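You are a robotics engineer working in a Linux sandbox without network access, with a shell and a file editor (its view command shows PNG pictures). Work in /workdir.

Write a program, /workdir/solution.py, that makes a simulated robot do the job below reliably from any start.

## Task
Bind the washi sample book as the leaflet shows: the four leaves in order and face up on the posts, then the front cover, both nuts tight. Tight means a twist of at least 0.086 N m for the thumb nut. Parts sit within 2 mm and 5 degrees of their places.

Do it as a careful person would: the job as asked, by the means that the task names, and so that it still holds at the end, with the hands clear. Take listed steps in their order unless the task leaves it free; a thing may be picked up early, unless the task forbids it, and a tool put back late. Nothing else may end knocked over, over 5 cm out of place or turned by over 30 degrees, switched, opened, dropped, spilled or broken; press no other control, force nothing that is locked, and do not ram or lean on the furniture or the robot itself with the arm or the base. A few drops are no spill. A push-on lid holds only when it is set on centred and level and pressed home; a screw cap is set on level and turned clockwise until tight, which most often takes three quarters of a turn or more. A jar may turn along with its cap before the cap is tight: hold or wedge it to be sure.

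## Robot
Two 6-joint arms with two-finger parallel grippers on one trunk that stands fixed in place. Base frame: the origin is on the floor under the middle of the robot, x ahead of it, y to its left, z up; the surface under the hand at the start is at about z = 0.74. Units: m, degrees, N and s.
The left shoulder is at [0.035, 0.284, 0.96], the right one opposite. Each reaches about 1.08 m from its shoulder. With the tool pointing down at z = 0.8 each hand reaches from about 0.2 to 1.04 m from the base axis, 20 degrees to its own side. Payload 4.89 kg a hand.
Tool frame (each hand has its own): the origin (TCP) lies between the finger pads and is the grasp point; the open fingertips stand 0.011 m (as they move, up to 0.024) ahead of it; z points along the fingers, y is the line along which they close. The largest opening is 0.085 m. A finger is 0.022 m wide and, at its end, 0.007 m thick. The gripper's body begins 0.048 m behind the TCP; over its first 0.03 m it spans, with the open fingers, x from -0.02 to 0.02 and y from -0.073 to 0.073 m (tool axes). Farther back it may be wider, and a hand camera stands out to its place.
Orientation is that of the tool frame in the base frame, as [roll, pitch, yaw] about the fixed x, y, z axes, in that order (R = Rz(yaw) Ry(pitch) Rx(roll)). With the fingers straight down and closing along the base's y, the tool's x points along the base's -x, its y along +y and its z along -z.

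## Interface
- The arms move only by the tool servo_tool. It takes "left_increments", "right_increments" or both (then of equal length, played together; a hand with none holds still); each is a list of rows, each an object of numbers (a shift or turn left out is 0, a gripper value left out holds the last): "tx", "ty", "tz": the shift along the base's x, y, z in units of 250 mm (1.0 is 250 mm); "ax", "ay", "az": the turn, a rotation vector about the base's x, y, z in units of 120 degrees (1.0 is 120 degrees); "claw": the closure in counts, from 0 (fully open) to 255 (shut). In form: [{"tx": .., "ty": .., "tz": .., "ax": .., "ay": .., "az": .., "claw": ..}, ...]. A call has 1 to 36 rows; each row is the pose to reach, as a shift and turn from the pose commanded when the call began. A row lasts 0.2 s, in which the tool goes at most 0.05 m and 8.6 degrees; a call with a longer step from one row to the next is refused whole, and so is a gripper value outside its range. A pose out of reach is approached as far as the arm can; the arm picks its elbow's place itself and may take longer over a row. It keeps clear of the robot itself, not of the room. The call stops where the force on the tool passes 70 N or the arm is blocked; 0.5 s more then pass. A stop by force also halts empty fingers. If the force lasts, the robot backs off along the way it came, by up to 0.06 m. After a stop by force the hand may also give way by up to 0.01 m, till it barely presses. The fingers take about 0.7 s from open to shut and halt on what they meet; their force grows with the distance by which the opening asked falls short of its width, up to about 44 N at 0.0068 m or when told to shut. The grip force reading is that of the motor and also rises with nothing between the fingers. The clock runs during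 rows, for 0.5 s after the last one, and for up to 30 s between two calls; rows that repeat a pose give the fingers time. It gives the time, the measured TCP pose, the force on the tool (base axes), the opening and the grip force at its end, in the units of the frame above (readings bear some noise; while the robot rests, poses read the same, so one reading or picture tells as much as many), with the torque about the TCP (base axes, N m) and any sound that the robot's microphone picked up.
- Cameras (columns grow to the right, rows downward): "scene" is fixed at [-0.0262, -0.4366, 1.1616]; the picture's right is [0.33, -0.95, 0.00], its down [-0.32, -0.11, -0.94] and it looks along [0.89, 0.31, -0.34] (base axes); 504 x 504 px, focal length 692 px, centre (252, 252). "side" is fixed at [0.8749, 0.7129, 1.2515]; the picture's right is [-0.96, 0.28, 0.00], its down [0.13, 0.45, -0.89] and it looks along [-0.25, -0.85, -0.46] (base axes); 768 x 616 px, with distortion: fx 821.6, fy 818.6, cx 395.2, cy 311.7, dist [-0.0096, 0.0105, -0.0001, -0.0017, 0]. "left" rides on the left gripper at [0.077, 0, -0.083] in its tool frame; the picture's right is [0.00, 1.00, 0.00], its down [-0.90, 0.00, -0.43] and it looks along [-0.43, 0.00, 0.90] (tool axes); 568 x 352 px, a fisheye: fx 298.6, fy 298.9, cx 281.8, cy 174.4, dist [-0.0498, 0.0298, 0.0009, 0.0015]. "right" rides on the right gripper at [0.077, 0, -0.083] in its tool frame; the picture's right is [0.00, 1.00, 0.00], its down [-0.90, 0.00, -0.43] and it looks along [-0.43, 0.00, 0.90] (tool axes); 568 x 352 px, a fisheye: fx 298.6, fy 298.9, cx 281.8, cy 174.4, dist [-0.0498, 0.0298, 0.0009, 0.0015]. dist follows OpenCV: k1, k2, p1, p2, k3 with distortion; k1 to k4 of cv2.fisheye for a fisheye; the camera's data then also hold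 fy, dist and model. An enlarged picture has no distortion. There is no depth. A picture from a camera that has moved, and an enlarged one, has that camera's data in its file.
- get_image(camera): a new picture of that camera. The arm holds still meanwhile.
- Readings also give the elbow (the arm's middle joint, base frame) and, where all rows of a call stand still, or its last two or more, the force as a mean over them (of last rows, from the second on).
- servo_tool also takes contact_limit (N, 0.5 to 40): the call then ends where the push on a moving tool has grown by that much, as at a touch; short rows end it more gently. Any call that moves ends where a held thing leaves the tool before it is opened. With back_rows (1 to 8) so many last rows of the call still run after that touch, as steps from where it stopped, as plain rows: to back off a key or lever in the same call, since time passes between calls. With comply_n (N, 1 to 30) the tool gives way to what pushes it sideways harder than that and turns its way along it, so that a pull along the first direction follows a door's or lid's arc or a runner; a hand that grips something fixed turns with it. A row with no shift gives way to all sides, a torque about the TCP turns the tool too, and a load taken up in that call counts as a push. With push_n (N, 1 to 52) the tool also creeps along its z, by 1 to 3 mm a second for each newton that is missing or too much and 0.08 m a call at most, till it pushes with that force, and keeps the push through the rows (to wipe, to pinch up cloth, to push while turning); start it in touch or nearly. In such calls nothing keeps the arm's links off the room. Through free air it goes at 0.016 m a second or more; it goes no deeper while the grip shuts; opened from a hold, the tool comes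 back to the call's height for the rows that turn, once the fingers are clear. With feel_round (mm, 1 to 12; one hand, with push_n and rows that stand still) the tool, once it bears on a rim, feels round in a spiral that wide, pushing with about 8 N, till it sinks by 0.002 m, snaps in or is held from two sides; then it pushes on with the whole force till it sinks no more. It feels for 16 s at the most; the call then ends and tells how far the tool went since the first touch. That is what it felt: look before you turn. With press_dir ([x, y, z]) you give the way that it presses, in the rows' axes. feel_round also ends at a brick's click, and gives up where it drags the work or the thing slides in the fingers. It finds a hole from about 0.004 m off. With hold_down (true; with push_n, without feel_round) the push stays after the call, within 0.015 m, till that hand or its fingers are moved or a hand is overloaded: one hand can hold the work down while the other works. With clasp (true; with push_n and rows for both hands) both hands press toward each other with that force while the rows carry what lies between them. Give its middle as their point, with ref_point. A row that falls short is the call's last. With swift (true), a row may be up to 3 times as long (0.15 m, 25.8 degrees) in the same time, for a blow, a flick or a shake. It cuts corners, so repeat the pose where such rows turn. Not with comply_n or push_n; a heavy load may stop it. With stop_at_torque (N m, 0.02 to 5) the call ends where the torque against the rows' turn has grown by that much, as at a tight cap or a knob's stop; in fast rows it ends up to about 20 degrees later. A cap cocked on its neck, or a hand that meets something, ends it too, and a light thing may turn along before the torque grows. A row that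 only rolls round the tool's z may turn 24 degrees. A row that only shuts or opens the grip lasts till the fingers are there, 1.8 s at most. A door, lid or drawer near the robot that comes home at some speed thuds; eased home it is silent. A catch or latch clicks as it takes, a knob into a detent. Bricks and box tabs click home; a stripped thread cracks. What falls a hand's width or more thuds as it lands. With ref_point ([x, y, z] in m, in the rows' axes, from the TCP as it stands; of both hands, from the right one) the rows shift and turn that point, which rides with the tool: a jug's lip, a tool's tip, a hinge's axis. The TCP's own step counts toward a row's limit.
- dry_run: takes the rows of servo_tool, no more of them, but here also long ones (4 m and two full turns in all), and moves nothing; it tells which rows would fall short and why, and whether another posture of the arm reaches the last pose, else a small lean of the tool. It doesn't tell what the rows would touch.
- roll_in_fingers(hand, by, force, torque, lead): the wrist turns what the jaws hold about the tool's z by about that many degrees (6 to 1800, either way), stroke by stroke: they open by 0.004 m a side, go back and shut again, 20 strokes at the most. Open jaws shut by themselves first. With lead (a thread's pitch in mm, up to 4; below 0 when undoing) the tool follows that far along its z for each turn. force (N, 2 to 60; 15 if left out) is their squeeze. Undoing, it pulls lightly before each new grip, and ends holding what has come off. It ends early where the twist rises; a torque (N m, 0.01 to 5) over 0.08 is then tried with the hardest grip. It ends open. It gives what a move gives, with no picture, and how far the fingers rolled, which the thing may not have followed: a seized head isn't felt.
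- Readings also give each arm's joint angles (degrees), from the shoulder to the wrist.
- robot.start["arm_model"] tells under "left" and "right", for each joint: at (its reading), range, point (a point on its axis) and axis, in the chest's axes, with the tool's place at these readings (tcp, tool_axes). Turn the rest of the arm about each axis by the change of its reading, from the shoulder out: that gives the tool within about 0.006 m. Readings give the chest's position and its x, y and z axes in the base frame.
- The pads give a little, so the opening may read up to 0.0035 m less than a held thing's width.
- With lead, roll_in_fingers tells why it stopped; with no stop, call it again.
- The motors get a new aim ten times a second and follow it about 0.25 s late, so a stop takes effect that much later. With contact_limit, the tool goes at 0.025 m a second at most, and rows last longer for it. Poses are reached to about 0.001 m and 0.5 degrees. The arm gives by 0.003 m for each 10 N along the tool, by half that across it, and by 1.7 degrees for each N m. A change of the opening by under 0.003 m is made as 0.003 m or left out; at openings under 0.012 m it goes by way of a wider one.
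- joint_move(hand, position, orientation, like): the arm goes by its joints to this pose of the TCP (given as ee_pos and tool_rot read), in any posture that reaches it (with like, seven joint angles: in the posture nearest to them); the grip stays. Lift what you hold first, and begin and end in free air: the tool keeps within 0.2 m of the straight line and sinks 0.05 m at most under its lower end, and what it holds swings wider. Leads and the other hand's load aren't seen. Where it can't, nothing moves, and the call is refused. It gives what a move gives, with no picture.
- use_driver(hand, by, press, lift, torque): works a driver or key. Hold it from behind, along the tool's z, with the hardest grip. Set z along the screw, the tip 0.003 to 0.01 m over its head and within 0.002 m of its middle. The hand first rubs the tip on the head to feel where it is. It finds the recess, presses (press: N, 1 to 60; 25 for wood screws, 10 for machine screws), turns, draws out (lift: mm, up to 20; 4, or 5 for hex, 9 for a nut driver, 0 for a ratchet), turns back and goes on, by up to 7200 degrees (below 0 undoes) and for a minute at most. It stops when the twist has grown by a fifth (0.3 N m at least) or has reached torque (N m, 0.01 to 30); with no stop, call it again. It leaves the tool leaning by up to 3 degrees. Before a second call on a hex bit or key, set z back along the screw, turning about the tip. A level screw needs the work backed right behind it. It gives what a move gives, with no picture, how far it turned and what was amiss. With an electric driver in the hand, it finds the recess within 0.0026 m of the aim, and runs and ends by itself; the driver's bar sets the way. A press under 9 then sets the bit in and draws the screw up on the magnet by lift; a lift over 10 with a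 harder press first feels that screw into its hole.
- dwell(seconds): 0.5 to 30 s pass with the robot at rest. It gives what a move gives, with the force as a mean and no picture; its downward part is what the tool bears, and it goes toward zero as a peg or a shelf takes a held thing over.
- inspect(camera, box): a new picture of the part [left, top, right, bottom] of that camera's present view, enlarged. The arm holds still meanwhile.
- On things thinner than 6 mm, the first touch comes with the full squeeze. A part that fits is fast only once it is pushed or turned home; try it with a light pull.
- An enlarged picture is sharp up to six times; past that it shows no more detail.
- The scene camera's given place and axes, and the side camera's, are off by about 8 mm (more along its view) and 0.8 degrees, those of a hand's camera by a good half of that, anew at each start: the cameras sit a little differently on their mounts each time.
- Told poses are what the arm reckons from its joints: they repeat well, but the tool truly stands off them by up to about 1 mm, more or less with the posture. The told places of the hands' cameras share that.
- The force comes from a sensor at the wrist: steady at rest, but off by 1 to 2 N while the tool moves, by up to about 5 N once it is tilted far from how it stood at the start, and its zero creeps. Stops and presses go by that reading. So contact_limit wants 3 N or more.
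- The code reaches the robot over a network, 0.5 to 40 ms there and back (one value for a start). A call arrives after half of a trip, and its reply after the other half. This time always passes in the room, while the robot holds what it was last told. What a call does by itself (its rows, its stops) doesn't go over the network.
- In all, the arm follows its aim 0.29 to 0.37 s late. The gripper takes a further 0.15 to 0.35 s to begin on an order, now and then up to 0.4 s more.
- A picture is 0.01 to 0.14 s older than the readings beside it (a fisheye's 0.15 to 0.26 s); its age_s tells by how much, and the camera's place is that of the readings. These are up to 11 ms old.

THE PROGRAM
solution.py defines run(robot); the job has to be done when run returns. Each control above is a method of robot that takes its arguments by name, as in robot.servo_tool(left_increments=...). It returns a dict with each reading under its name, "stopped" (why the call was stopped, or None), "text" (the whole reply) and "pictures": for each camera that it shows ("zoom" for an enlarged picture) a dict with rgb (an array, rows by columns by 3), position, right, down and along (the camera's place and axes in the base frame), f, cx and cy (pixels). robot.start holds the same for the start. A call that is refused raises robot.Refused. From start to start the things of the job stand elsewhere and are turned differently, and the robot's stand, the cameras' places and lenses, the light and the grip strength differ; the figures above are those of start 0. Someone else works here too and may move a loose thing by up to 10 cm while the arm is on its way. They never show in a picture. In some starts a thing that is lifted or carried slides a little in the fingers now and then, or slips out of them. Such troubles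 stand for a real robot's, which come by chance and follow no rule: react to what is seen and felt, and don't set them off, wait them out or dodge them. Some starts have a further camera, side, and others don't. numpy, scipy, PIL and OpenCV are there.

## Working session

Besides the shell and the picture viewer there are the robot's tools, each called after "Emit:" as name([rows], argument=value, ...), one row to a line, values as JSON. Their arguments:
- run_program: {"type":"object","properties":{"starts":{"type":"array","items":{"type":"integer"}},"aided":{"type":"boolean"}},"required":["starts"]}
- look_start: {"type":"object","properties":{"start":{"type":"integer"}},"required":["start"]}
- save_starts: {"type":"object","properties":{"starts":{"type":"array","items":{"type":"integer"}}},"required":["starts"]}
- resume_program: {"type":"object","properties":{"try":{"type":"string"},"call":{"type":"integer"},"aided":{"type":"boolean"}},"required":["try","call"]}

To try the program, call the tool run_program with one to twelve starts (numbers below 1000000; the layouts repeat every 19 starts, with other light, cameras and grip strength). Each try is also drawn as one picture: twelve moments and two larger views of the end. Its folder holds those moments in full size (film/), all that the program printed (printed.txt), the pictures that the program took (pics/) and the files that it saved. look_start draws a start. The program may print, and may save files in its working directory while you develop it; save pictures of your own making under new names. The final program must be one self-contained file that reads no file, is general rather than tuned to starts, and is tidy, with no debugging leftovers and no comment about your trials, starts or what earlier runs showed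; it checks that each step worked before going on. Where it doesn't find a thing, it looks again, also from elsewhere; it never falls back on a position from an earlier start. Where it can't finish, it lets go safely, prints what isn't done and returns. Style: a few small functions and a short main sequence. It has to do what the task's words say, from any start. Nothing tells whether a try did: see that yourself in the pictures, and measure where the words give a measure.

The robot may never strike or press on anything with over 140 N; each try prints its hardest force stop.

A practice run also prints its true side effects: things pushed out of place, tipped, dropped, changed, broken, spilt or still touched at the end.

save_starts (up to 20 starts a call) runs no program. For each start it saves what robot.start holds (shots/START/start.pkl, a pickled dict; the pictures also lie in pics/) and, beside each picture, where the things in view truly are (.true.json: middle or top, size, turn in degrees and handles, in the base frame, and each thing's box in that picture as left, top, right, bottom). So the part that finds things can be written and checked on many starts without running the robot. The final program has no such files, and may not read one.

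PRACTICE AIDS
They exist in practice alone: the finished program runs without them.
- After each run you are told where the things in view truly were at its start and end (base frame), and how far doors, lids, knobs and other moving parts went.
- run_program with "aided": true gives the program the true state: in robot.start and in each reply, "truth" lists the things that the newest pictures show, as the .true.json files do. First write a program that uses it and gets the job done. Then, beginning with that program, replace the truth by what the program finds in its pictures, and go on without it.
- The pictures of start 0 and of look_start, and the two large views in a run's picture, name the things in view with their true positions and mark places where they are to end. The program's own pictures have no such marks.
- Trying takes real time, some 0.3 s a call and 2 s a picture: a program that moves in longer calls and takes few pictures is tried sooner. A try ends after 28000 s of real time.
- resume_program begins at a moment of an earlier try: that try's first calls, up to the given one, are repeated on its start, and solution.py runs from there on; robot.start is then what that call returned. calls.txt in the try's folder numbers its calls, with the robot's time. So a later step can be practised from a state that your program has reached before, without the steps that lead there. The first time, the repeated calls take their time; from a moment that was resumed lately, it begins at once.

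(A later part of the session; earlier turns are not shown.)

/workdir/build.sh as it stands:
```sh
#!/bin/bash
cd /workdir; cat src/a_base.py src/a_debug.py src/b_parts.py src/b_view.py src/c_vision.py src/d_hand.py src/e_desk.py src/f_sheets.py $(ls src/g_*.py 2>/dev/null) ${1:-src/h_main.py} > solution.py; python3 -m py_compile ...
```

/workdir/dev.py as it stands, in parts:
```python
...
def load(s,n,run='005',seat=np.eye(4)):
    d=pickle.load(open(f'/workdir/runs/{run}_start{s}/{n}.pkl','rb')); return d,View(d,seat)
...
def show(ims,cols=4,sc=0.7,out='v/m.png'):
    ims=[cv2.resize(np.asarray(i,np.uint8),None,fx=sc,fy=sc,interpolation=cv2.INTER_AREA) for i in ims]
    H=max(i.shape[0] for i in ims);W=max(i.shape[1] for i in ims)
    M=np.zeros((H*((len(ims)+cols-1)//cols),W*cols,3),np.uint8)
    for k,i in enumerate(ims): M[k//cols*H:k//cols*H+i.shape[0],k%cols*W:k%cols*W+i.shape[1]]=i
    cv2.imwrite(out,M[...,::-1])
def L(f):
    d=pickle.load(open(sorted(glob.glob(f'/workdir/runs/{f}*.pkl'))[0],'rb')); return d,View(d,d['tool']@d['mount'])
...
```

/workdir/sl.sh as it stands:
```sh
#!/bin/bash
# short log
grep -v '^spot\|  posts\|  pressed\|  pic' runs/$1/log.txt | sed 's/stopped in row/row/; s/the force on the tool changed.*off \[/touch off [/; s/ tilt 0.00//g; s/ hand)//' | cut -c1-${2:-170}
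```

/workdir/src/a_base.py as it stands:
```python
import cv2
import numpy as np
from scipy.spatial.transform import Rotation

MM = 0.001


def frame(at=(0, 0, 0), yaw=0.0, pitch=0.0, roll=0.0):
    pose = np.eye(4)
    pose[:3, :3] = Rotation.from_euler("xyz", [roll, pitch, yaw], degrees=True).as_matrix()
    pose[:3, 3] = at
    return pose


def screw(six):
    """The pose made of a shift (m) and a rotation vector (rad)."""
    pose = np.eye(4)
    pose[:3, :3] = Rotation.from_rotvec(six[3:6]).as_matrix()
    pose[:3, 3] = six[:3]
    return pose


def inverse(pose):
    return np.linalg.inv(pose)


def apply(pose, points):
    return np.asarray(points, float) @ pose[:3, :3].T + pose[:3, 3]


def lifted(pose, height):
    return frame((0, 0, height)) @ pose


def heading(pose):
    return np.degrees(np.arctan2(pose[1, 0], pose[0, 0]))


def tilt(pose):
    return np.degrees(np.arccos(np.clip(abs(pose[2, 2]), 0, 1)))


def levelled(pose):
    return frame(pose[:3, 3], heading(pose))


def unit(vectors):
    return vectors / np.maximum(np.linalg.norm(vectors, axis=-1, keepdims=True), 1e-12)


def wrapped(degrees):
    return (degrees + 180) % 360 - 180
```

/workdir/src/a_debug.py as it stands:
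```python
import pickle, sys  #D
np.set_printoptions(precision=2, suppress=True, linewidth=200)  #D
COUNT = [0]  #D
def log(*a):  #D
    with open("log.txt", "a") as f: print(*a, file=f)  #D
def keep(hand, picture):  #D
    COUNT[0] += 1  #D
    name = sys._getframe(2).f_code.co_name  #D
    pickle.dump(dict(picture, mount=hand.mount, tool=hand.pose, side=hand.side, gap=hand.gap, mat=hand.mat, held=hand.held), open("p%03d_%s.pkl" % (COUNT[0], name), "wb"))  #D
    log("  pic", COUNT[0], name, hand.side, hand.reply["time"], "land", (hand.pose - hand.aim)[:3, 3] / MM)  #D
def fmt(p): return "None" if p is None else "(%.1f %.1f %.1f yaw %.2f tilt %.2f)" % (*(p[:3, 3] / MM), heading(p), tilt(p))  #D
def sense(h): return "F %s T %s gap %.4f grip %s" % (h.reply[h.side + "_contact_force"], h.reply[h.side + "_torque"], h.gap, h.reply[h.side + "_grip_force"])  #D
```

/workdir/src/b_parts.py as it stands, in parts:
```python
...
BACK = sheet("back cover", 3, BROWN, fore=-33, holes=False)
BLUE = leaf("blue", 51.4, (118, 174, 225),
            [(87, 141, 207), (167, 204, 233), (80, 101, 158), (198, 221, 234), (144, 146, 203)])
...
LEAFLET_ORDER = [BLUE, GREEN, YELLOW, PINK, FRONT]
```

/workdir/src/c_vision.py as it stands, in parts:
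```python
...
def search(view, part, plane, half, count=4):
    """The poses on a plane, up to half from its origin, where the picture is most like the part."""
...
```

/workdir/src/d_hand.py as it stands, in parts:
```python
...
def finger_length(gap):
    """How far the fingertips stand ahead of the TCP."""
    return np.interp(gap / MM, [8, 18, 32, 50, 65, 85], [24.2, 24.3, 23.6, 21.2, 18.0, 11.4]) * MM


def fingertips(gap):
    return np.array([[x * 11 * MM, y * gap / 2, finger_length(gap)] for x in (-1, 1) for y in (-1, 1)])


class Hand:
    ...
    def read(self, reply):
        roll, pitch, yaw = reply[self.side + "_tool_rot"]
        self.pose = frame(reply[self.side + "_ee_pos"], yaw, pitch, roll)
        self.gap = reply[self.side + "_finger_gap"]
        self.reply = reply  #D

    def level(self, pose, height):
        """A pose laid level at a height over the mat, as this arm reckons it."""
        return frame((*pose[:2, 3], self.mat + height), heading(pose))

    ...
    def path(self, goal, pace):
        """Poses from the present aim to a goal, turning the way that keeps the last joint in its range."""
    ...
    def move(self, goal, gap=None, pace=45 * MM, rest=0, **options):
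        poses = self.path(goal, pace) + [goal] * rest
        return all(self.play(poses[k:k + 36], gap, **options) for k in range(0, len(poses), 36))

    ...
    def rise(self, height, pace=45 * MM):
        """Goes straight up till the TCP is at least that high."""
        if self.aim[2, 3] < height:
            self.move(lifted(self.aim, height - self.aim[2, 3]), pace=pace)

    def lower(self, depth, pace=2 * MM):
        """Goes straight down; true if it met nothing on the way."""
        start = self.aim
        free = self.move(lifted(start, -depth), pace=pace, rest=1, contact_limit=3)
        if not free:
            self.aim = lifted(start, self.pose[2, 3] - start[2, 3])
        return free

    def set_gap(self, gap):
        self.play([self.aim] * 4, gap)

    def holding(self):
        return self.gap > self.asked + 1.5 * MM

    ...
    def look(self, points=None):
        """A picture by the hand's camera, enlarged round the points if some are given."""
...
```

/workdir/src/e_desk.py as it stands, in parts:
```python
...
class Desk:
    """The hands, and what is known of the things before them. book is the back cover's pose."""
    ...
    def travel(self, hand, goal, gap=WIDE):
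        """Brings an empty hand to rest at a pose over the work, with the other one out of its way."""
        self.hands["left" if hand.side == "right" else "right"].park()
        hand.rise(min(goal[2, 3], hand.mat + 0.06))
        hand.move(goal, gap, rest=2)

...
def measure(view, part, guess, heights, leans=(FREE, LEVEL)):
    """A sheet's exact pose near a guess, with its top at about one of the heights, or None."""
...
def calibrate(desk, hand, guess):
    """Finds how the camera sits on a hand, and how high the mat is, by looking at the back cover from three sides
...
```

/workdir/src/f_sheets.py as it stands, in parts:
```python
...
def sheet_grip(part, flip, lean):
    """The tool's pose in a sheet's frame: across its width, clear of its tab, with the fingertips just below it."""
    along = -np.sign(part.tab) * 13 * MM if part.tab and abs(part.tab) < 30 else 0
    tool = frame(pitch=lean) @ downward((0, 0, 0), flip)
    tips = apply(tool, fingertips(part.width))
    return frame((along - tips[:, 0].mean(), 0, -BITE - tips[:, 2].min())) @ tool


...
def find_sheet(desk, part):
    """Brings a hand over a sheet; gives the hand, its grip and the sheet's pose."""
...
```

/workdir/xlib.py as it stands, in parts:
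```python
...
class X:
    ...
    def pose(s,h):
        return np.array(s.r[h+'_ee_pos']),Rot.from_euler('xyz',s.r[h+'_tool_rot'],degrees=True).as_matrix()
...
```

View /workdir/runs/017_start7/film.png

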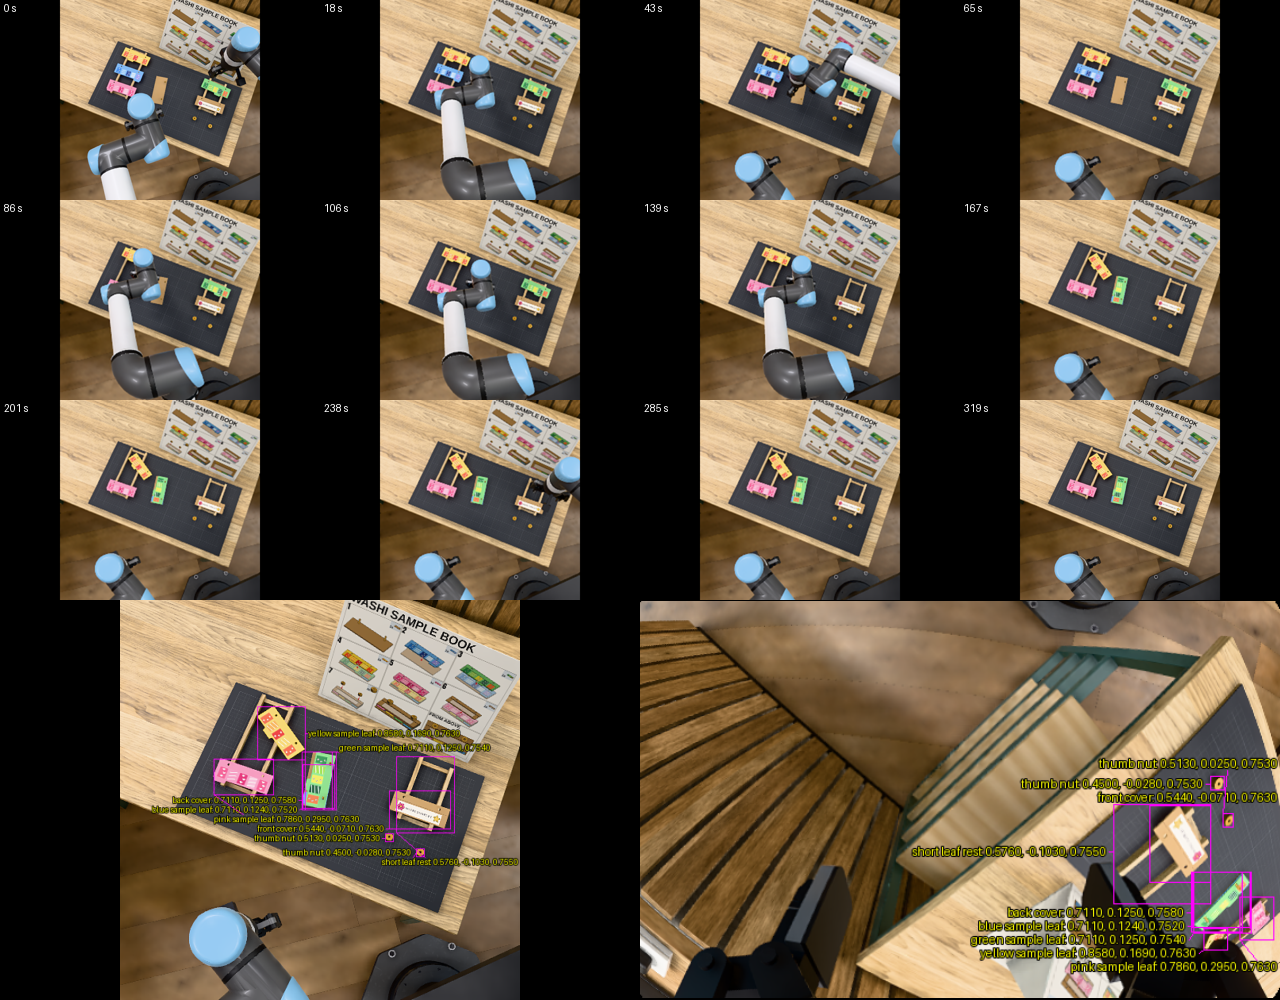

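```bash
cd /workdir && cat > xr.py <<'E'
def resumed(robot, run, book=None, bound=0):
    import glob
    for s in ('left','right'):
        robot.start.setdefault("pictures",{})[s]=robot.get_image(camera=s)["pictures"][s]
    desk=Desk(robot)
    for f in sorted(glob.glob(f'/workdir/runs/{run}/p*.pkl')):
        if 'calibrate' in f: continue
        d=pickle.load(open(f,'rb')); h=desk.hands[d['side']]; h.mount,h.mat=d['mount'],d['mat']
    import re
    txt=open(f'/workdir/runs/{run}/log.txt').read()
    for s,h in desk.hands.items():
        m=re.search(r'calib %s \[(.*?)\] \[(.*?)\] \((\S+) (\S+) (\S+) yaw (\S+)'%s,txt)
        first=pickle.load(open([f for f in sorted(glob.glob(f'/workdir/runs/{run}/p*calibrate.pkl')) if pickle.load(open(f,'rb'))['side']==s][0],'rb'))
        h.mount=first['mount']@screw(np.r_[np.array(m[1].split(),float)*MM,np.radians(np.array(m[2].split(),float))]); h.mat=float(m[5])*MM-3*MM
        desk.book=frame(np.array([m[3],m[4],m[5]],float)*MM,float(m[6]))
    if book is not None: desk.book=book
    desk.bound=[BACK,*LEAFLET_ORDER[:bound]]
    return desk
def st(h,tag): log(tag,h.reply['time'],fmt(h.pose),sense(h))
E
cat > e1.py <<'E'
exec(open('/workdir/xr.py').read())
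def run(robot):
    desk=resumed(robot,'017_start9'); h=desk.hands['left']; part=BLUE
    place=frame((0.6307,0.0622,0.750),-134.48)
    for name,opengap,dz,shut in (('a',54,0.0,46.5),('b',54,-1.0,46.5),('c',54,-2.5,46.5),('d',54,0.6,46.5)):
        grip=sheet_grip(part,0,0)
        desk.travel(h,h.level(place,57*MM)@grip)
        place=levelled(measure(h.look(apply(place,1.15*part.points)),part,place,[h.mat+2*MM]))
        tool=place@grip; tool=lifted(tool,h.mat-apply(tool,fingertips(opengap*MM))[:,2].min())
        h.move(lifted(tool,6*MM),opengap*MM,rest=3); st(h,name+' above')
        h.lower(10*MM,1.5*MM); st(h,'touched'); log('tip over mat',(h.pose[2,3]-finger_length(h.gap)-h.mat)/MM)
        h.move(lifted(h.aim,dz*MM),rest=2); st(h,'offset')
        h.look(apply(place,0.6*part.points))
        h.set_gap(shut*MM); st(h,'shut')
        h.look(apply(place,0.6*part.points))
        h.rise(h.aim[2,3]+6*MM,2*MM); st(h,'risen')
        h.look(apply(place,0.6*part.points))
        if h.holding(): h.lower(5*MM)
        h.set_gap(62*MM)
E
./build.sh e1.py
```

```text
929 solution.py
```

Emit:
resume_program(try="017_start9", call=44)

```text
start 9: the program ran to its end; ended at 156 s after 49 calls; force stops 0; side effects: none; picture: runs/018_start9/film.png
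truly, at the start (base frame, m): back cover middle [0.639, -0.011, 0.758], turned -134.0 degrees; blue sample leaf middle [0.803, 0.129, 0.763], turned -132.0 degrees; green sample leaf middle [0.565, -0.239, 0.763], turned -137.0 degrees; yellow sample leaf middle [0.868, 0.067, 0.763], turned -136.0 degrees; pink sample leaf middle [0.738, 0.192, 0.763], turned -131.0 degrees; front cover middle [0.503, -0.179, 0.763], turned -132.0 degrees; thumb nut middle [0.47, -0.084, 0.753], turned -134.0 degrees; thumb nut middle [0.425, -0.131, 0.753], turned -134.0 degrees; short leaf rest middle [0.536, -0.211, 0.755], turned -134.0 degrees; black work mat middle [0.628, 0.0, 0.744], turned -134.0 degrees; sample book leaflet middle [0.9, -0.188, 0.873], turned -129.0 degrees; long leaf rest middle [0.806, 0.127, 0.755], turned -134.0 degrees
truly, at the end (base frame, m): back cover middle [0.639, -0.01, 0.758], turned -134.0 degrees; blue sample leaf middle [0.628, 0.065, 0.749], turned -134.0 degrees; green sample leaf middle [0.565, -0.239, 0.763], turned -137.0 degrees; yellow sample leaf middle [0.868, 0.067, 0.763], turned -136.0 degrees; pink sample leaf middle [0.738, 0.192, 0.763], turned -131.0 degrees; front cover middle [0.503, -0.179, 0.763], turned -132.0 degrees; thumb nut middle [0.47, -0.084, 0.753], turned -134.0 degrees; thumb nut middle [0.425, -0.131, 0.753], turned -134.0 degrees; black work mat middle [0.628, 0.0, 0.744], turned -134.0 degrees; long leaf rest middle [0.806, 0.127, 0.755], turned -134.0 degrees; short leaf rest middle [0.536, -0.211, 0.755], turned -134.0 degrees; sample book leaflet middle [0.9, -0.188, 0.873], turned -129.0 degrees
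```

```bash
cd /workdir && ./sl.sh 018_start9 220; cat > /tmp/a.py <<'E'
exec(open('/workdir/dev.py').read())
ims=[]
for n in (2,3,4,6,7,8,10,11,12):
    d,v=L('018_start9/p%03d'%n); ims.append(d['rgb'])
show(ims,3,0.7)
E
python3 /tmp/a.py
```

```text
  measure blue leaf (630.7 62.2 750.0 yaw -134.46 tilt 0.06) [1. 1. 1. 1. 1. 1.] like 0.86 True
a above 105.9 (630.7 61.8 774.2 yaw -134.40 tilt 0.32) F [0.0, 0.5, 1.2] T [-0.05, 0.01, 0.02] gap 0.0544 grip 0.1
   STOP left 107.9 row 7 (left: touch off [ 0.18 -0.41  6.55] F [0.1, 0.2, 1.4] T [0.0, 0.04, -0.02] gap 0.0544 grip 0.0
touched 107.9 (630.9 61.8 770.8 yaw -134.40 tilt 0.36) F [0.1, 0.2, 1.4] T [0.0, 0.04, -0.02] gap 0.0544 grip 0.0
tip over mat 2.638666666666678
offset 109.1 (630.9 61.7 770.8 yaw -134.40 tilt 0.36) F [0.3, 0.4, 1.6] T [-0.03, 0.04, -0.02] gap 0.0544 grip 0.1
shut 110.8 (631.2 61.7 771.6 yaw -134.40 tilt 0.42) F [0.7, 0.1, 3.3] T [-0.19, -0.06, 0.0] gap 0.0476 grip 1.3
risen 112.9 (630.7 61.5 776.4 yaw -134.40 tilt 0.36) F [0.8, -0.1, 0.2] T [0.03, 0.11, 0.01] gap 0.0472 grip 0.0
  measure blue leaf (630.8 62.2 749.7 yaw -134.46 tilt 0.06) [1. 1. 1. 1. 1. 1.] like 0.86 True
b above 119.5 (630.9 62.4 774.6 yaw -134.40 tilt 0.36) F [0.4, -0.1, 0.7] T [0.05, 0.06, 0.0] gap 0.0544 grip 0.0
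   STOP left 121.2 row 6 (left: touch off [ 0.21 -0.2   6.65] F [-0.1, -0.1, 1.5] T [0.02, -0.03, 0.01] gap 0.0544 grip 0.3
touched 121.2 (631.0 62.0 770.9 yaw -134.40 tilt 0.36) F [-0.1, -0.1, 1.5] T [0.02, -0.03, 0.01] gap 0.0544 grip 0.3
tip over mat 2.738666666666667
offset 122.5 (631.0 62.0 770.6 yaw -134.40 tilt 0.42) F [-0.4, 0.7, 3.0] T [-0.09, -0.07, 0.01] gap 0.0544 grip 0.5
shut 124.3 (631.6 61.5 771.6 yaw -134.40 tilt 0.67) F [1.1, -1.1, 5.0] T [-0.1, -0.06, 0.04] gap 0.0468 grip 1.4
risen 126.4 (631.0 62.4 775.5 yaw -134.40 tilt 0.42) F [0.1, 0.0, 0.6] T [0.03, 0.0, -0.01] gap 0.0464 grip 0.0
  measure blue leaf (630.7 62.3 749.9 yaw -134.43 tilt 0.17) [1. 1. 1. 1. 1. 1.] like 0.86 True
c above 133.0 (631.2 62.1 774.2 yaw -134.40 tilt 0.51) F [0.4, 0.2, 1.4] T [-0.01, 0.06, 0.0] gap 0.0544 grip 0.1
   STOP left 135.0 row 7 (left: touch off [ 0.46 -0.19  6.65] F [0.3, 0.3, 2.0] T [0.01, 0.08, 0.0] gap 0.0544 grip 0.1
touched 135.0 (631.2 62.1 770.9 yaw -134.50 tilt 0.41) F [0.3, 0.3, 2.0] T [0.01, 0.08, 0.0] gap 0.0544 grip 0.1
tip over mat 2.738666666666667
offset 136.2 (631.9 61.5 770.2 yaw -134.50 tilt 0.54) F [-0.1, 0.1, 5.1] T [-0.1, -0.05, 0.0] gap 0.0548 grip 0.3
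shut 138.1 (632.1 61.4 771.5 yaw -134.40 tilt 0.63) F [0.6, -1.5, 6.3] T [-0.16, -0.08, 0.02] gap 0.0472 grip 1.8
risen 140.2 (630.8 62.4 773.9 yaw -134.40 tilt 0.20) F [0.2, 0.8, -0.5] T [-0.08, 0.05, 0.01] gap 0.0468 grip 0.0
  measure blue leaf (630.8 62.1 750.0 yaw -134.44 tilt 0.05) [1. 1. 1. 1. 1. 1.] like 0.85 True
d above 146.9 (631.1 61.9 774.3 yaw -134.40 tilt 0.22) F [0.1, 0.2, 0.7] T [-0.01, 0.01, 0.01] gap 0.0544 grip 0.0
   STOP left 148.7 row 6 (left: touch off [ 0.3  -0.3   6.75] F [0.5, 0.4, 1.5] T [-0.03, 0.08, 0.01] gap 0.0544 grip 0.1
touched 148.7 (631.1 61.8 771.0 yaw -134.40 tilt 0.22) F [0.5, 0.4, 1.5] T [-0.03, 0.08, 0.01] gap 0.0544 grip 0.1
tip over mat 2.838666666666656
offset 149.9 (631.1 61.8 771.0 yaw -134.40 tilt 0.22) F [0.2, 0.1, 1.6] T [0.01, 0.02, 0.02] gap 0.0544 grip 0.0
shut 152.1 (631.2 61.7 772.0 yaw -134.40 tilt 0.28) F [0.5, -1.0, 3.2] T [-0.03, -0.02, 0.01] gap 0.0468 grip 0.7
risen 154.2 (630.9 62.3 776.9 yaw -134.40 tilt 0.22) F [0.4, -0.2, 0.0] T [0.06, 0.05, -0.01] gap 0.0464 grip 0.1
```

View /workdir/v/m.png

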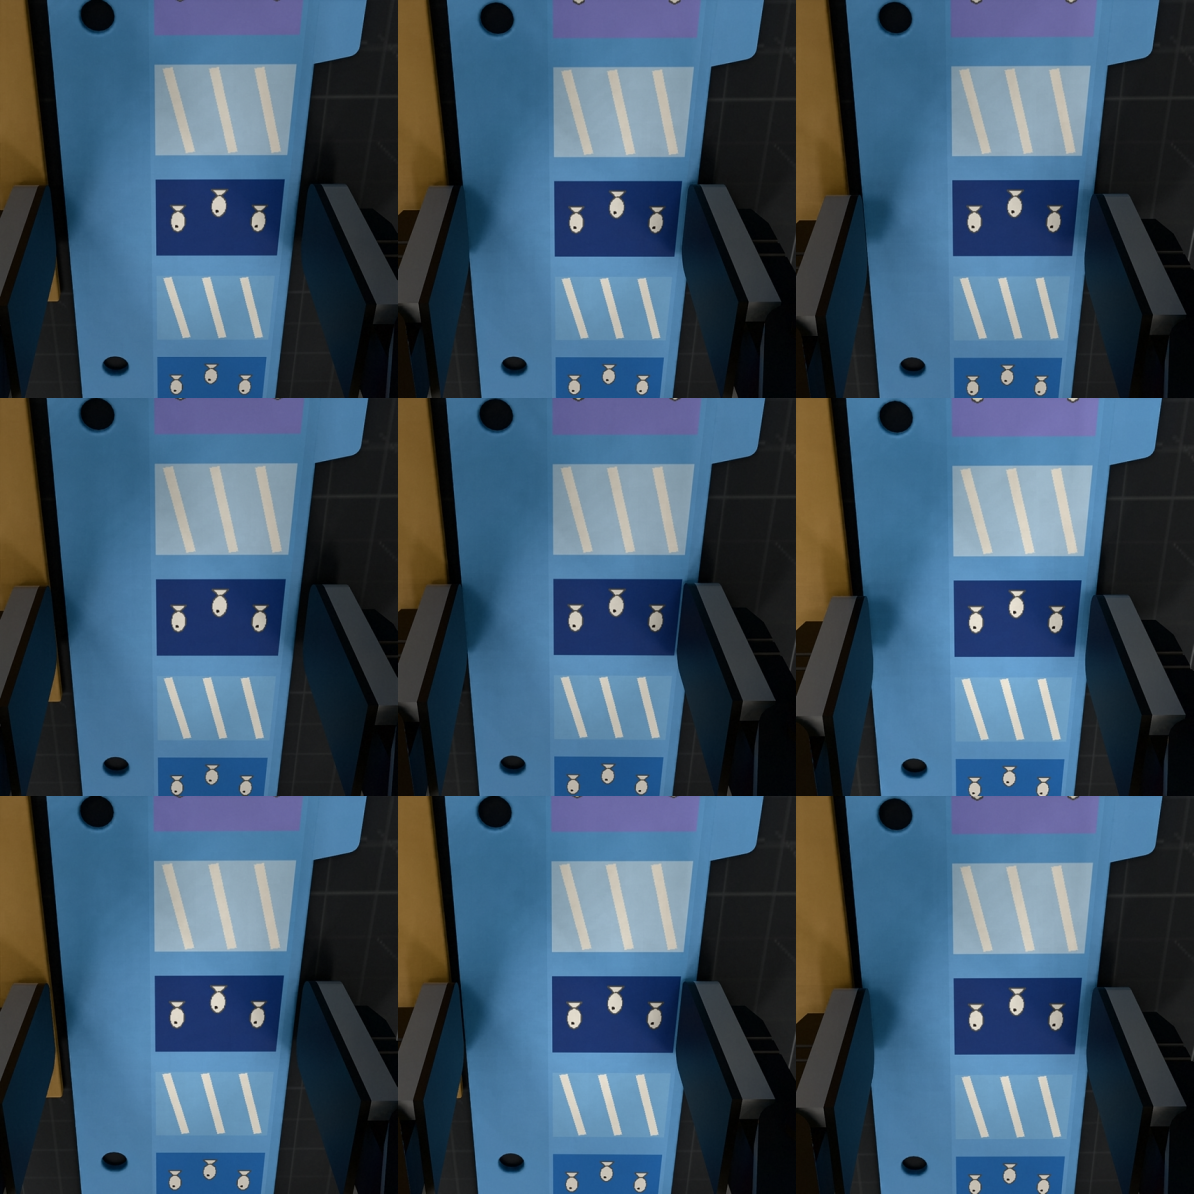

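```bash
cd /workdir && ls runs/017_start16 runs/017_start11 runs/017_start7 | grep -v 'calib\|survey\|check' | tr '\n' ' '; cat > /tmp/a.py <<'E'
exec(open('/workdir/dev.py').read())
ims=[]
for r,k in (('017_start16',1),('017_start11',1),('017_start7',3),('017_start9',1)):
    f=sorted(glob.glob(f'runs/{r}/p*find_sheet.pkl'))[k]
    d,v=L(r+'/'+os.path.basename(f)[:4]); ims.append(d['rgb'])
show(ims,2,0.9)
E
python3 /tmp/a.py
```

```text
runs/017_start11: calls.txt film film.png log.txt p009_find_sheet.pkl p012_find_sheet.pkl p016_find_sheet.pkl p019_find_sheet.pkl p022_find_sheet.pkl p025_find_sheet.pkl pics printed.txt solution.py  runs/017_start16: calls.txt film film.png log.txt p009_find_sheet.pkl p012_find_sheet.pkl p015_find_sheet.pkl p018_find_sheet.pkl p021_find_sheet.pkl p024_find_sheet.pkl pics printed.txt solution.py  runs/017_start7: calls.txt film film.png log.txt p010_find_sheet.pkl p011_thread_sheet.pkl p012_thread_sheet.pkl p013_see_bound.pkl p014_find_sheet.pkl p015_thread_sheet.pkl p016_see_bound.pkl p017_find_sheet.pkl p021_find_sheet.pkl p025_find_sheet.pkl p028_find_sheet.pkl p031_find_sheet.pkl p035_find_sheet.pkl pics printed.txt solution.py 
```

View /workdir/v/m.png

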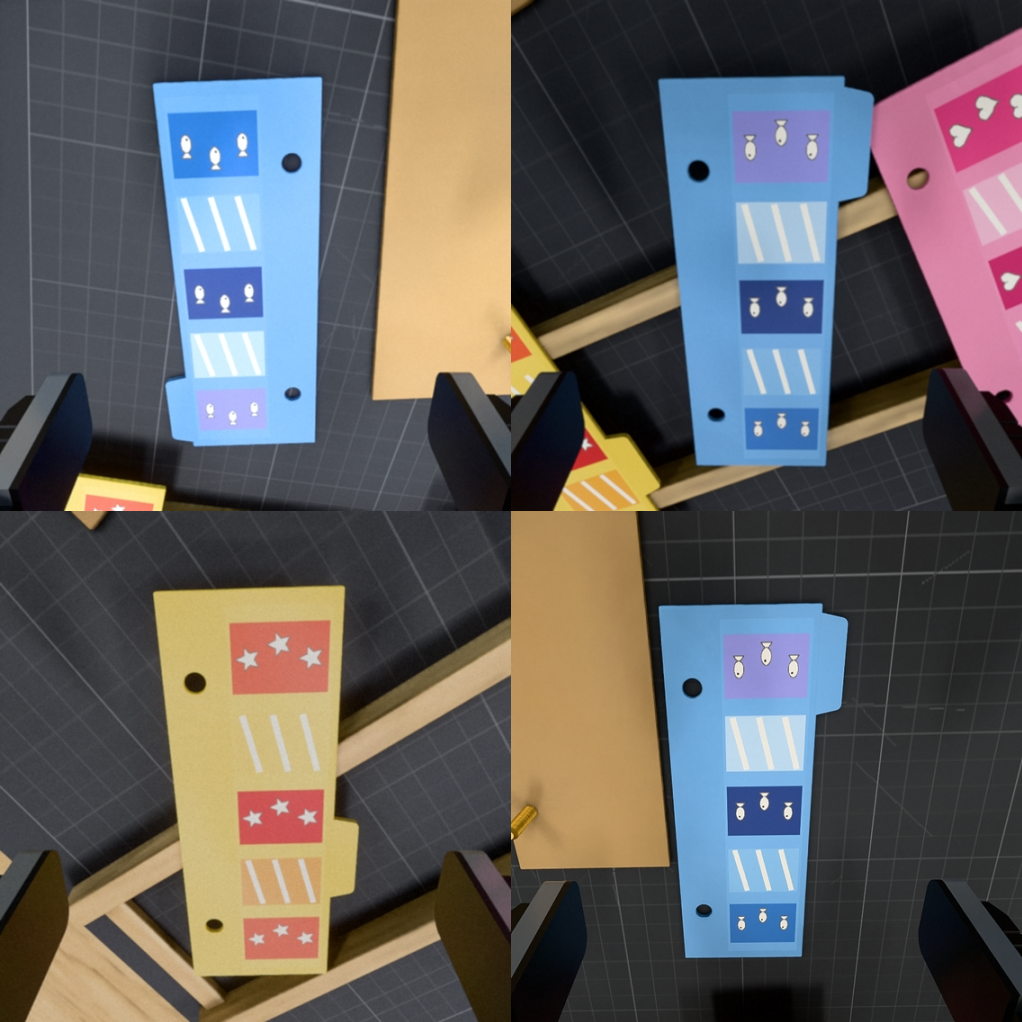

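```bash
cd /workdir && sed -n 36,50p runs/017_start16/calls.txt | tr '\n' ';'; sed -i "s/'017_start9'); h=desk.hands\['left'\]/'017_start16'); h=desk.hands['right']/; s/place=frame((0.6307,0.0622,0.750),-134.48)/place=frame((0.7396,-0.0868,0.750),57.2)/; s/sheet_grip(part,0,0)/sheet_grip(part,180,0)/" e1.py && ./build.sh e1.py
```

```text
36 90.0 s servo_tool;37 94.0 s servo_tool;38 94.0 s inspect;39 96.0 s servo_tool;40 99.5 s servo_tool;41 103.2 s servo_tool;42 103.2 s get_image;43 108.8 s servo_tool;44 112.9 s servo_tool;45 112.9 s inspect;46 114.8 s servo_tool;47 117.1 s servo_tool;48 119.2 s servo_tool;49 121.3 s servo_tool;50 122.2 s servo_tool;929 solution.py
```

Emit:
resume_program(try="017_start16", call=45)

```text
start 16: the program ran to its end; ended at 172 s after 49 calls; force stops 0; side effects: none; picture: runs/019_start16/film.png
truly, at the start (base frame, m): back cover middle [0.665, -0.064, 0.758], turned 57.0 degrees; blue sample leaf middle [0.814, 0.056, 0.763], turned -133.0 degrees; green sample leaf middle [0.57, -0.308, 0.763], turned -138.0 degrees; yellow sample leaf middle [0.878, -0.008, 0.763], turned -137.0 degrees; pink sample leaf middle [0.75, 0.119, 0.763], turned -132.0 degrees; front cover middle [0.509, -0.248, 0.763], turned -133.0 degrees; thumb nut middle [0.477, -0.152, 0.753], turned -135.0 degrees; thumb nut middle [0.442, -0.166, 0.753], turned -90.0 degrees; long leaf rest middle [0.817, 0.053, 0.755], turned -135.0 degrees; black work mat middle [0.636, -0.071, 0.744], turned -135.0 degrees; short leaf rest middle [0.541, -0.279, 0.755], turned -135.0 degrees; sample book leaflet middle [0.912, -0.257, 0.873], turned -144.0 degrees
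truly, at the end (base frame, m): back cover middle [0.665, -0.064, 0.758], turned 57.0 degrees; blue sample leaf middle [0.745, -0.09, 0.749], turned 57.0 degrees; green sample leaf middle [0.57, -0.308, 0.763], turned -138.0 degrees; yellow sample leaf middle [0.878, -0.008, 0.763], turned -137.0 degrees; pink sample leaf middle [0.75, 0.119, 0.763], turned -132.0 degrees; front cover middle [0.509, -0.248, 0.763], turned -133.0 degrees; thumb nut middle [0.477, -0.152, 0.753], turned -135.0 degrees; thumb nut middle [0.442, -0.166, 0.753], turned -90.0 degrees; black work mat middle [0.636, -0.071, 0.744], turned -135.0 degrees; long leaf rest middle [0.817, 0.053, 0.755], turned -135.0 degrees; sample book leaflet middle [0.912, -0.257, 0.873], turned -144.0 degrees; short leaf rest middle [0.541, -0.279, 0.755], turned -135.0 degrees; wood type leaflet middle [1.007, 0.16, 0.568], turned -135.0 degrees
```

```bash
cd /workdir && ./sl.sh 019_start16 220; cat > /tmp/a.py <<'E'
exec(open('/workdir/dev.py').read())
ims=[]
for n in (2,3,4,10,11,12):
    d,v=L('019_start16/p%03d'%n); ims.append(d['rgb'])
show(ims,3,0.7)
E
python3 /tmp/a.py
```

```text
  measure blue leaf (739.4 -86.7 750.0 yaw 57.23 tilt 0.25) [1.   1.   1.   1.   1.   0.92] like 0.96 True
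a above 116.9 (739.5 -87.2 774.0 yaw -122.80 tilt 0.14) F [-0.1, 0.6, 0.9] T [-0.1, 0.0, 0.0] gap 0.0545 grip 0.1
   STOP right 119.3 row 9 (right: touch off [ 0.49 -0.52  4.05] F [-0.3, 0.3, 1.2] T [-0.04, -0.05, 0.0] gap 0.0545 grip 0.1
touched 119.3 (739.9 -87.2 768.3 yaw -122.80) F [-0.3, 0.3, 1.2] T [-0.04, -0.05, 0.0] gap 0.0545 grip 0.1
tip over mat 0.15999999999993797
offset 120.6 (739.8 -87.2 768.3 yaw -122.80 tilt 0.10) F [-0.2, 0.2, 1.0] T [-0.05, -0.02, 0.01] gap 0.0545 grip 0.0
shut 122.6 (739.8 -86.9 771.1 yaw -122.80 tilt 0.10) F [-1.0, -0.2, 6.1] T [0.01, 0.11, -0.03] gap 0.0473 grip 2.0
risen 124.7 (739.5 -87.0 774.0 yaw -122.80 tilt 0.10) F [-0.2, 0.3, 0.0] T [-0.05, -0.02, -0.01] gap 0.0464 grip 0.0
  measure blue leaf (739.9 -86.9 750.0 yaw 57.26 tilt 0.25) [1. 1. 1. 1. 1. 1.] like 0.96 True
b above 131.3 (739.8 -87.5 774.1 yaw -122.80 tilt 0.14) F [-1.5, -0.3, 0.8] T [0.05, -0.21, 0.0] gap 0.0545 grip 0.0
   STOP right 133.7 row 9 (right: touch off [ 0.14 -0.34  3.95] F [0.1, 0.7, 1.3] T [-0.08, 0.02, 0.01] gap 0.0545 grip 0.1
touched 133.7 (740.0 -87.2 768.2 yaw -122.80) F [0.1, 0.7, 1.3] T [-0.08, 0.02, 0.01] gap 0.0545 grip 0.1
tip over mat 0.05999999999994898
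offset 135.0 (740.0 -87.2 768.1 yaw -122.80 tilt 0.10) F [0.2, 0.4, 3.0] T [-0.08, 0.07, 0.01] gap 0.0545 grip 0.1
   STOP right 137.8 row 4 (right: the held thing left the tool; the commanded pose is now the measured one off [ 0.64 -0.64  4.4 ] F [-0.5, 0.7, 0.4] T [-0.1, -0.06, -0.01] gap 0.0473 grip 0.0
shut 137.8 (740.5 -87.5 771.6 yaw -122.80 tilt 0.22) F [-0.5, 0.7, 0.4] T [-0.1, -0.06, -0.01] gap 0.0473 grip 0.0
risen 140.0 (740.3 -87.6 777.2 yaw -122.80 tilt 0.30) F [-0.4, 0.3, -0.3] T [-0.05, -0.03, -0.01] gap 0.0473 grip 0.0
  measure blue leaf (739.6 -87.0 750.0 yaw 57.34 tilt 0.11) [1. 1. 1. 1. 1. 1.] like 0.96 True
c above 146.8 (740.1 -86.8 773.8 yaw -122.80 tilt 0.30) F [0.2, 0.3, 0.5] T [-0.05, 0.03, 0.01] gap 0.0545 grip 0.1
   STOP right 149.2 row 9 (right: touch off [0.68 0.24 4.05] F [0.0, 0.0, 1.2] T [0.01, -0.01, 0.0] gap 0.0545 grip 0.1
touched 149.2 (740.3 -86.8 768.3 yaw -122.80 tilt 0.30) F [0.0, 0.0, 1.2] T [0.01, -0.01, 0.0] gap 0.0545 grip 0.1
tip over mat 0.15999999999993797
offset 150.5 (740.3 -86.8 768.3 yaw -122.80 tilt 0.30) F [-1.4, -0.1, 4.5] T [-0.08, 0.0, 0.0] gap 0.0545 grip 0.5
shut 152.4 (740.5 -86.7 771.2 yaw -122.80 tilt 0.40) F [-1.8, 0.3, 11.5] T [0.07, 0.11, -0.02] gap 0.0452 grip 2.6
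risen 155.3 (739.8 -86.8 771.5 yaw -122.80 tilt 0.36) F [-0.2, 0.1, 0.6] T [-0.03, 0.0, -0.01] gap 0.0473 grip 0.0
  measure blue leaf (740.9 -87.6 750.2 yaw 57.57 tilt 0.17) [1. 1. 1. 1. 1. 1.] like 0.96 True
d above 162.1 (741.2 -87.7 773.8 yaw -122.30 tilt 0.32) F [-0.5, 0.3, 0.6] T [-0.04, -0.07, 0.0] gap 0.0539 grip 0.0
   STOP right 164.4 row 9 (right: touch off [ 0.77 -0.01  4.15] F [-0.2, 0.5, 1.7] T [-0.04, -0.03, 0.02] gap 0.0539 grip 0.5
touched 164.4 (741.7 -87.6 768.4 yaw -122.30 tilt 0.32) F [-0.2, 0.5, 1.7] T [-0.04, -0.03, 0.02] gap 0.0539 grip 0.5
tip over mat 0.13199999999990997
offset 165.7 (741.7 -87.6 768.4 yaw -122.30 tilt 0.32) F [-0.4, 0.2, 1.1] T [-0.04, -0.05, 0.02] gap 0.0539 grip 0.4
shut 167.7 (741.7 -87.5 771.0 yaw -122.30 tilt 0.50) F [-1.0, 1.5, 4.3] T [-0.11, -0.07, 0.0] gap 0.0473 grip 0.5
risen 169.8 (741.3 -87.7 774.8 yaw -122.30 tilt 0.32) F [-0.2, 0.3, 0.1] T [-0.03, -0.04, -0.01] gap 0.0467 grip 0.0
```

View /workdir/v/m.png

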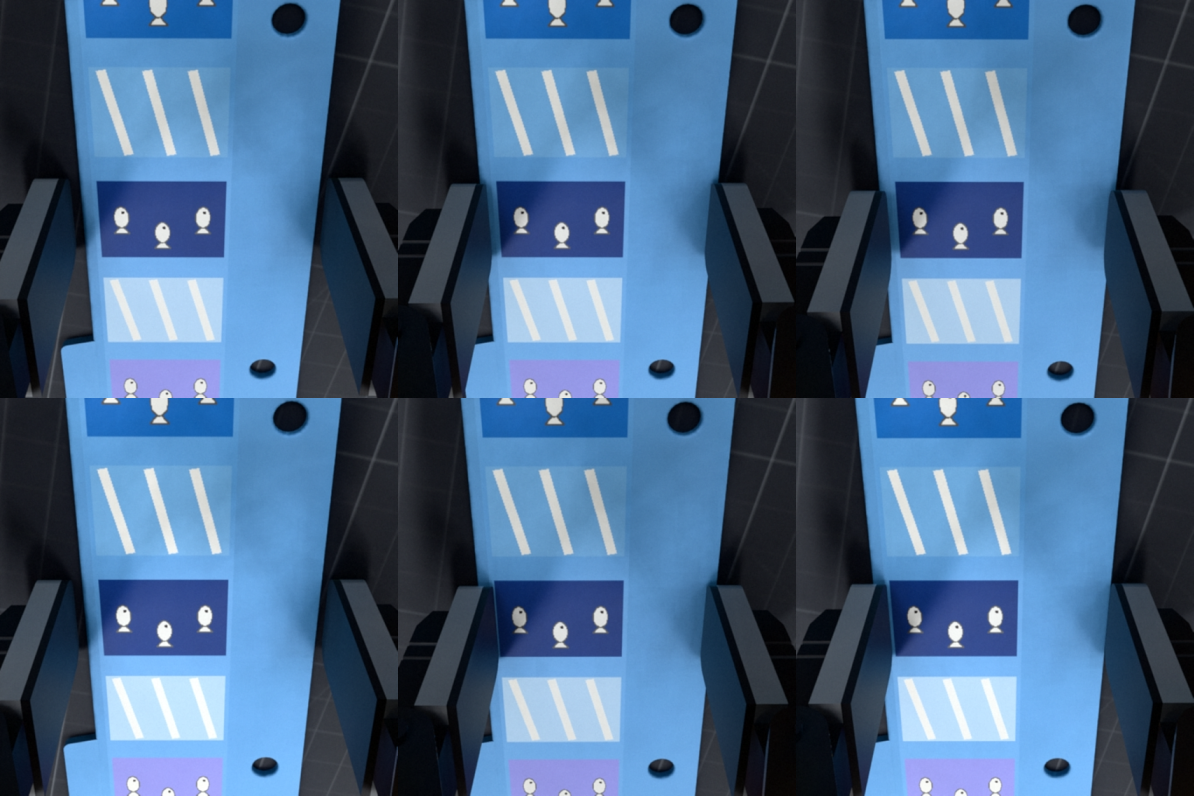

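```bash
cd /workdir && cat > e1.py <<'E'
exec(open('/workdir/xr.py').read())
def run(robot):
    desk=resumed(robot,'017_start16'); h=desk.hands['right']; part=BLUE
    place=frame((0.7396,-0.0868,0.750),57.2)
    for opengap,dz,shut in ((54,0.0,50.2),(54,0.0,49.6),(54,0,49.0),(54,0,48.4),(54,0.7,49.6),(54,0.7,49.0),(54,0.7,48.4),(54,-1.5,49.6),(54,-1.5,49),(54,-1.5,48.4)):
        grip=sheet_grip(part,180,0)
        desk.travel(h,h.level(place,40*MM)@grip,62*MM)
        place=levelled(measure(h.look(apply(place,1.15*part.points)),part,place,[h.mat+2*MM]))
        tool=place@grip; tool=lifted(tool,h.mat-apply(tool,fingertips(opengap*MM))[:,2].min())
        h.move(lifted(tool,4*MM),opengap*MM,rest=3)
        h.lower(8*MM,1.5*MM); log('=====',opengap,dz,shut,'tip over mat',(h.pose[2,3]-finger_length(h.gap)-h.mat)/MM)
        h.move(lifted(h.aim,dz*MM),rest=2); st(h,'offset')
        h.set_gap(shut*MM); st(h,'shut')
        h.rise(h.aim[2,3]+8*MM,2*MM); st(h,'risen')
        p=measure(h.look(apply(place,1.1*part.points)),part,place,[h.mat+2*MM,h.mat+9*MM])
        if p is not None and p[2,3]>h.mat+4*MM: h.lower(6*MM)
        h.set_gap(62*MM)
E
./build.sh e1.py
```

```text
927 solution.py
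```

Emit:
resume_program(try="017_start16", call=45)

```text
start 16: the program ran to its end; ended at 251 s after 102 calls; force stops 0; side effects: none; picture: runs/020_start16/film.png
truly, at the start (base frame, m): back cover middle [0.665, -0.064, 0.758], turned 57.0 degrees; blue sample leaf middle [0.814, 0.056, 0.763], turned -133.0 degrees; green sample leaf middle [0.57, -0.308, 0.763], turned -138.0 degrees; yellow sample leaf middle [0.878, -0.008, 0.763], turned -137.0 degrees; pink sample leaf middle [0.75, 0.119, 0.763], turned -132.0 degrees; front cover middle [0.509, -0.248, 0.763], turned -133.0 degrees; thumb nut middle [0.477, -0.152, 0.753], turned -135.0 degrees; thumb nut middle [0.442, -0.166, 0.753], turned -90.0 degrees; long leaf rest middle [0.817, 0.053, 0.755], turned -135.0 degrees; black work mat middle [0.636, -0.071, 0.744], turned -135.0 degrees; short leaf rest middle [0.541, -0.279, 0.755], turned -135.0 degrees; sample book leaflet middle [0.912, -0.257, 0.873], turned -144.0 degrees
truly, at the end (base frame, m): back cover middle [0.665, -0.064, 0.758], turned 57.0 degrees; blue sample leaf middle [0.744, -0.09, 0.749], turned 58.0 degrees; green sample leaf middle [0.57, -0.308, 0.763], turned -138.0 degrees; yellow sample leaf middle [0.878, -0.008, 0.763], turned -137.0 degrees; pink sample leaf middle [0.75, 0.119, 0.763], turned -132.0 degrees; front cover middle [0.509, -0.248, 0.763], turned -133.0 degrees; thumb nut middle [0.477, -0.152, 0.753], turned -135.0 degrees; thumb nut middle [0.442, -0.166, 0.753], turned -90.0 degrees; black work mat middle [0.636, -0.071, 0.744], turned -135.0 degrees; long leaf rest middle [0.817, 0.053, 0.755], turned -135.0 degrees; sample book leaflet middle [0.912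, -0.257, 0.873], turned -144.0 degrees; short leaf rest middle [0.541, -0.279, 0.755], turned -135.0 degrees; wood type leaflet middle [1.007, 0.16, 0.568], turned -135.0 degrees
```

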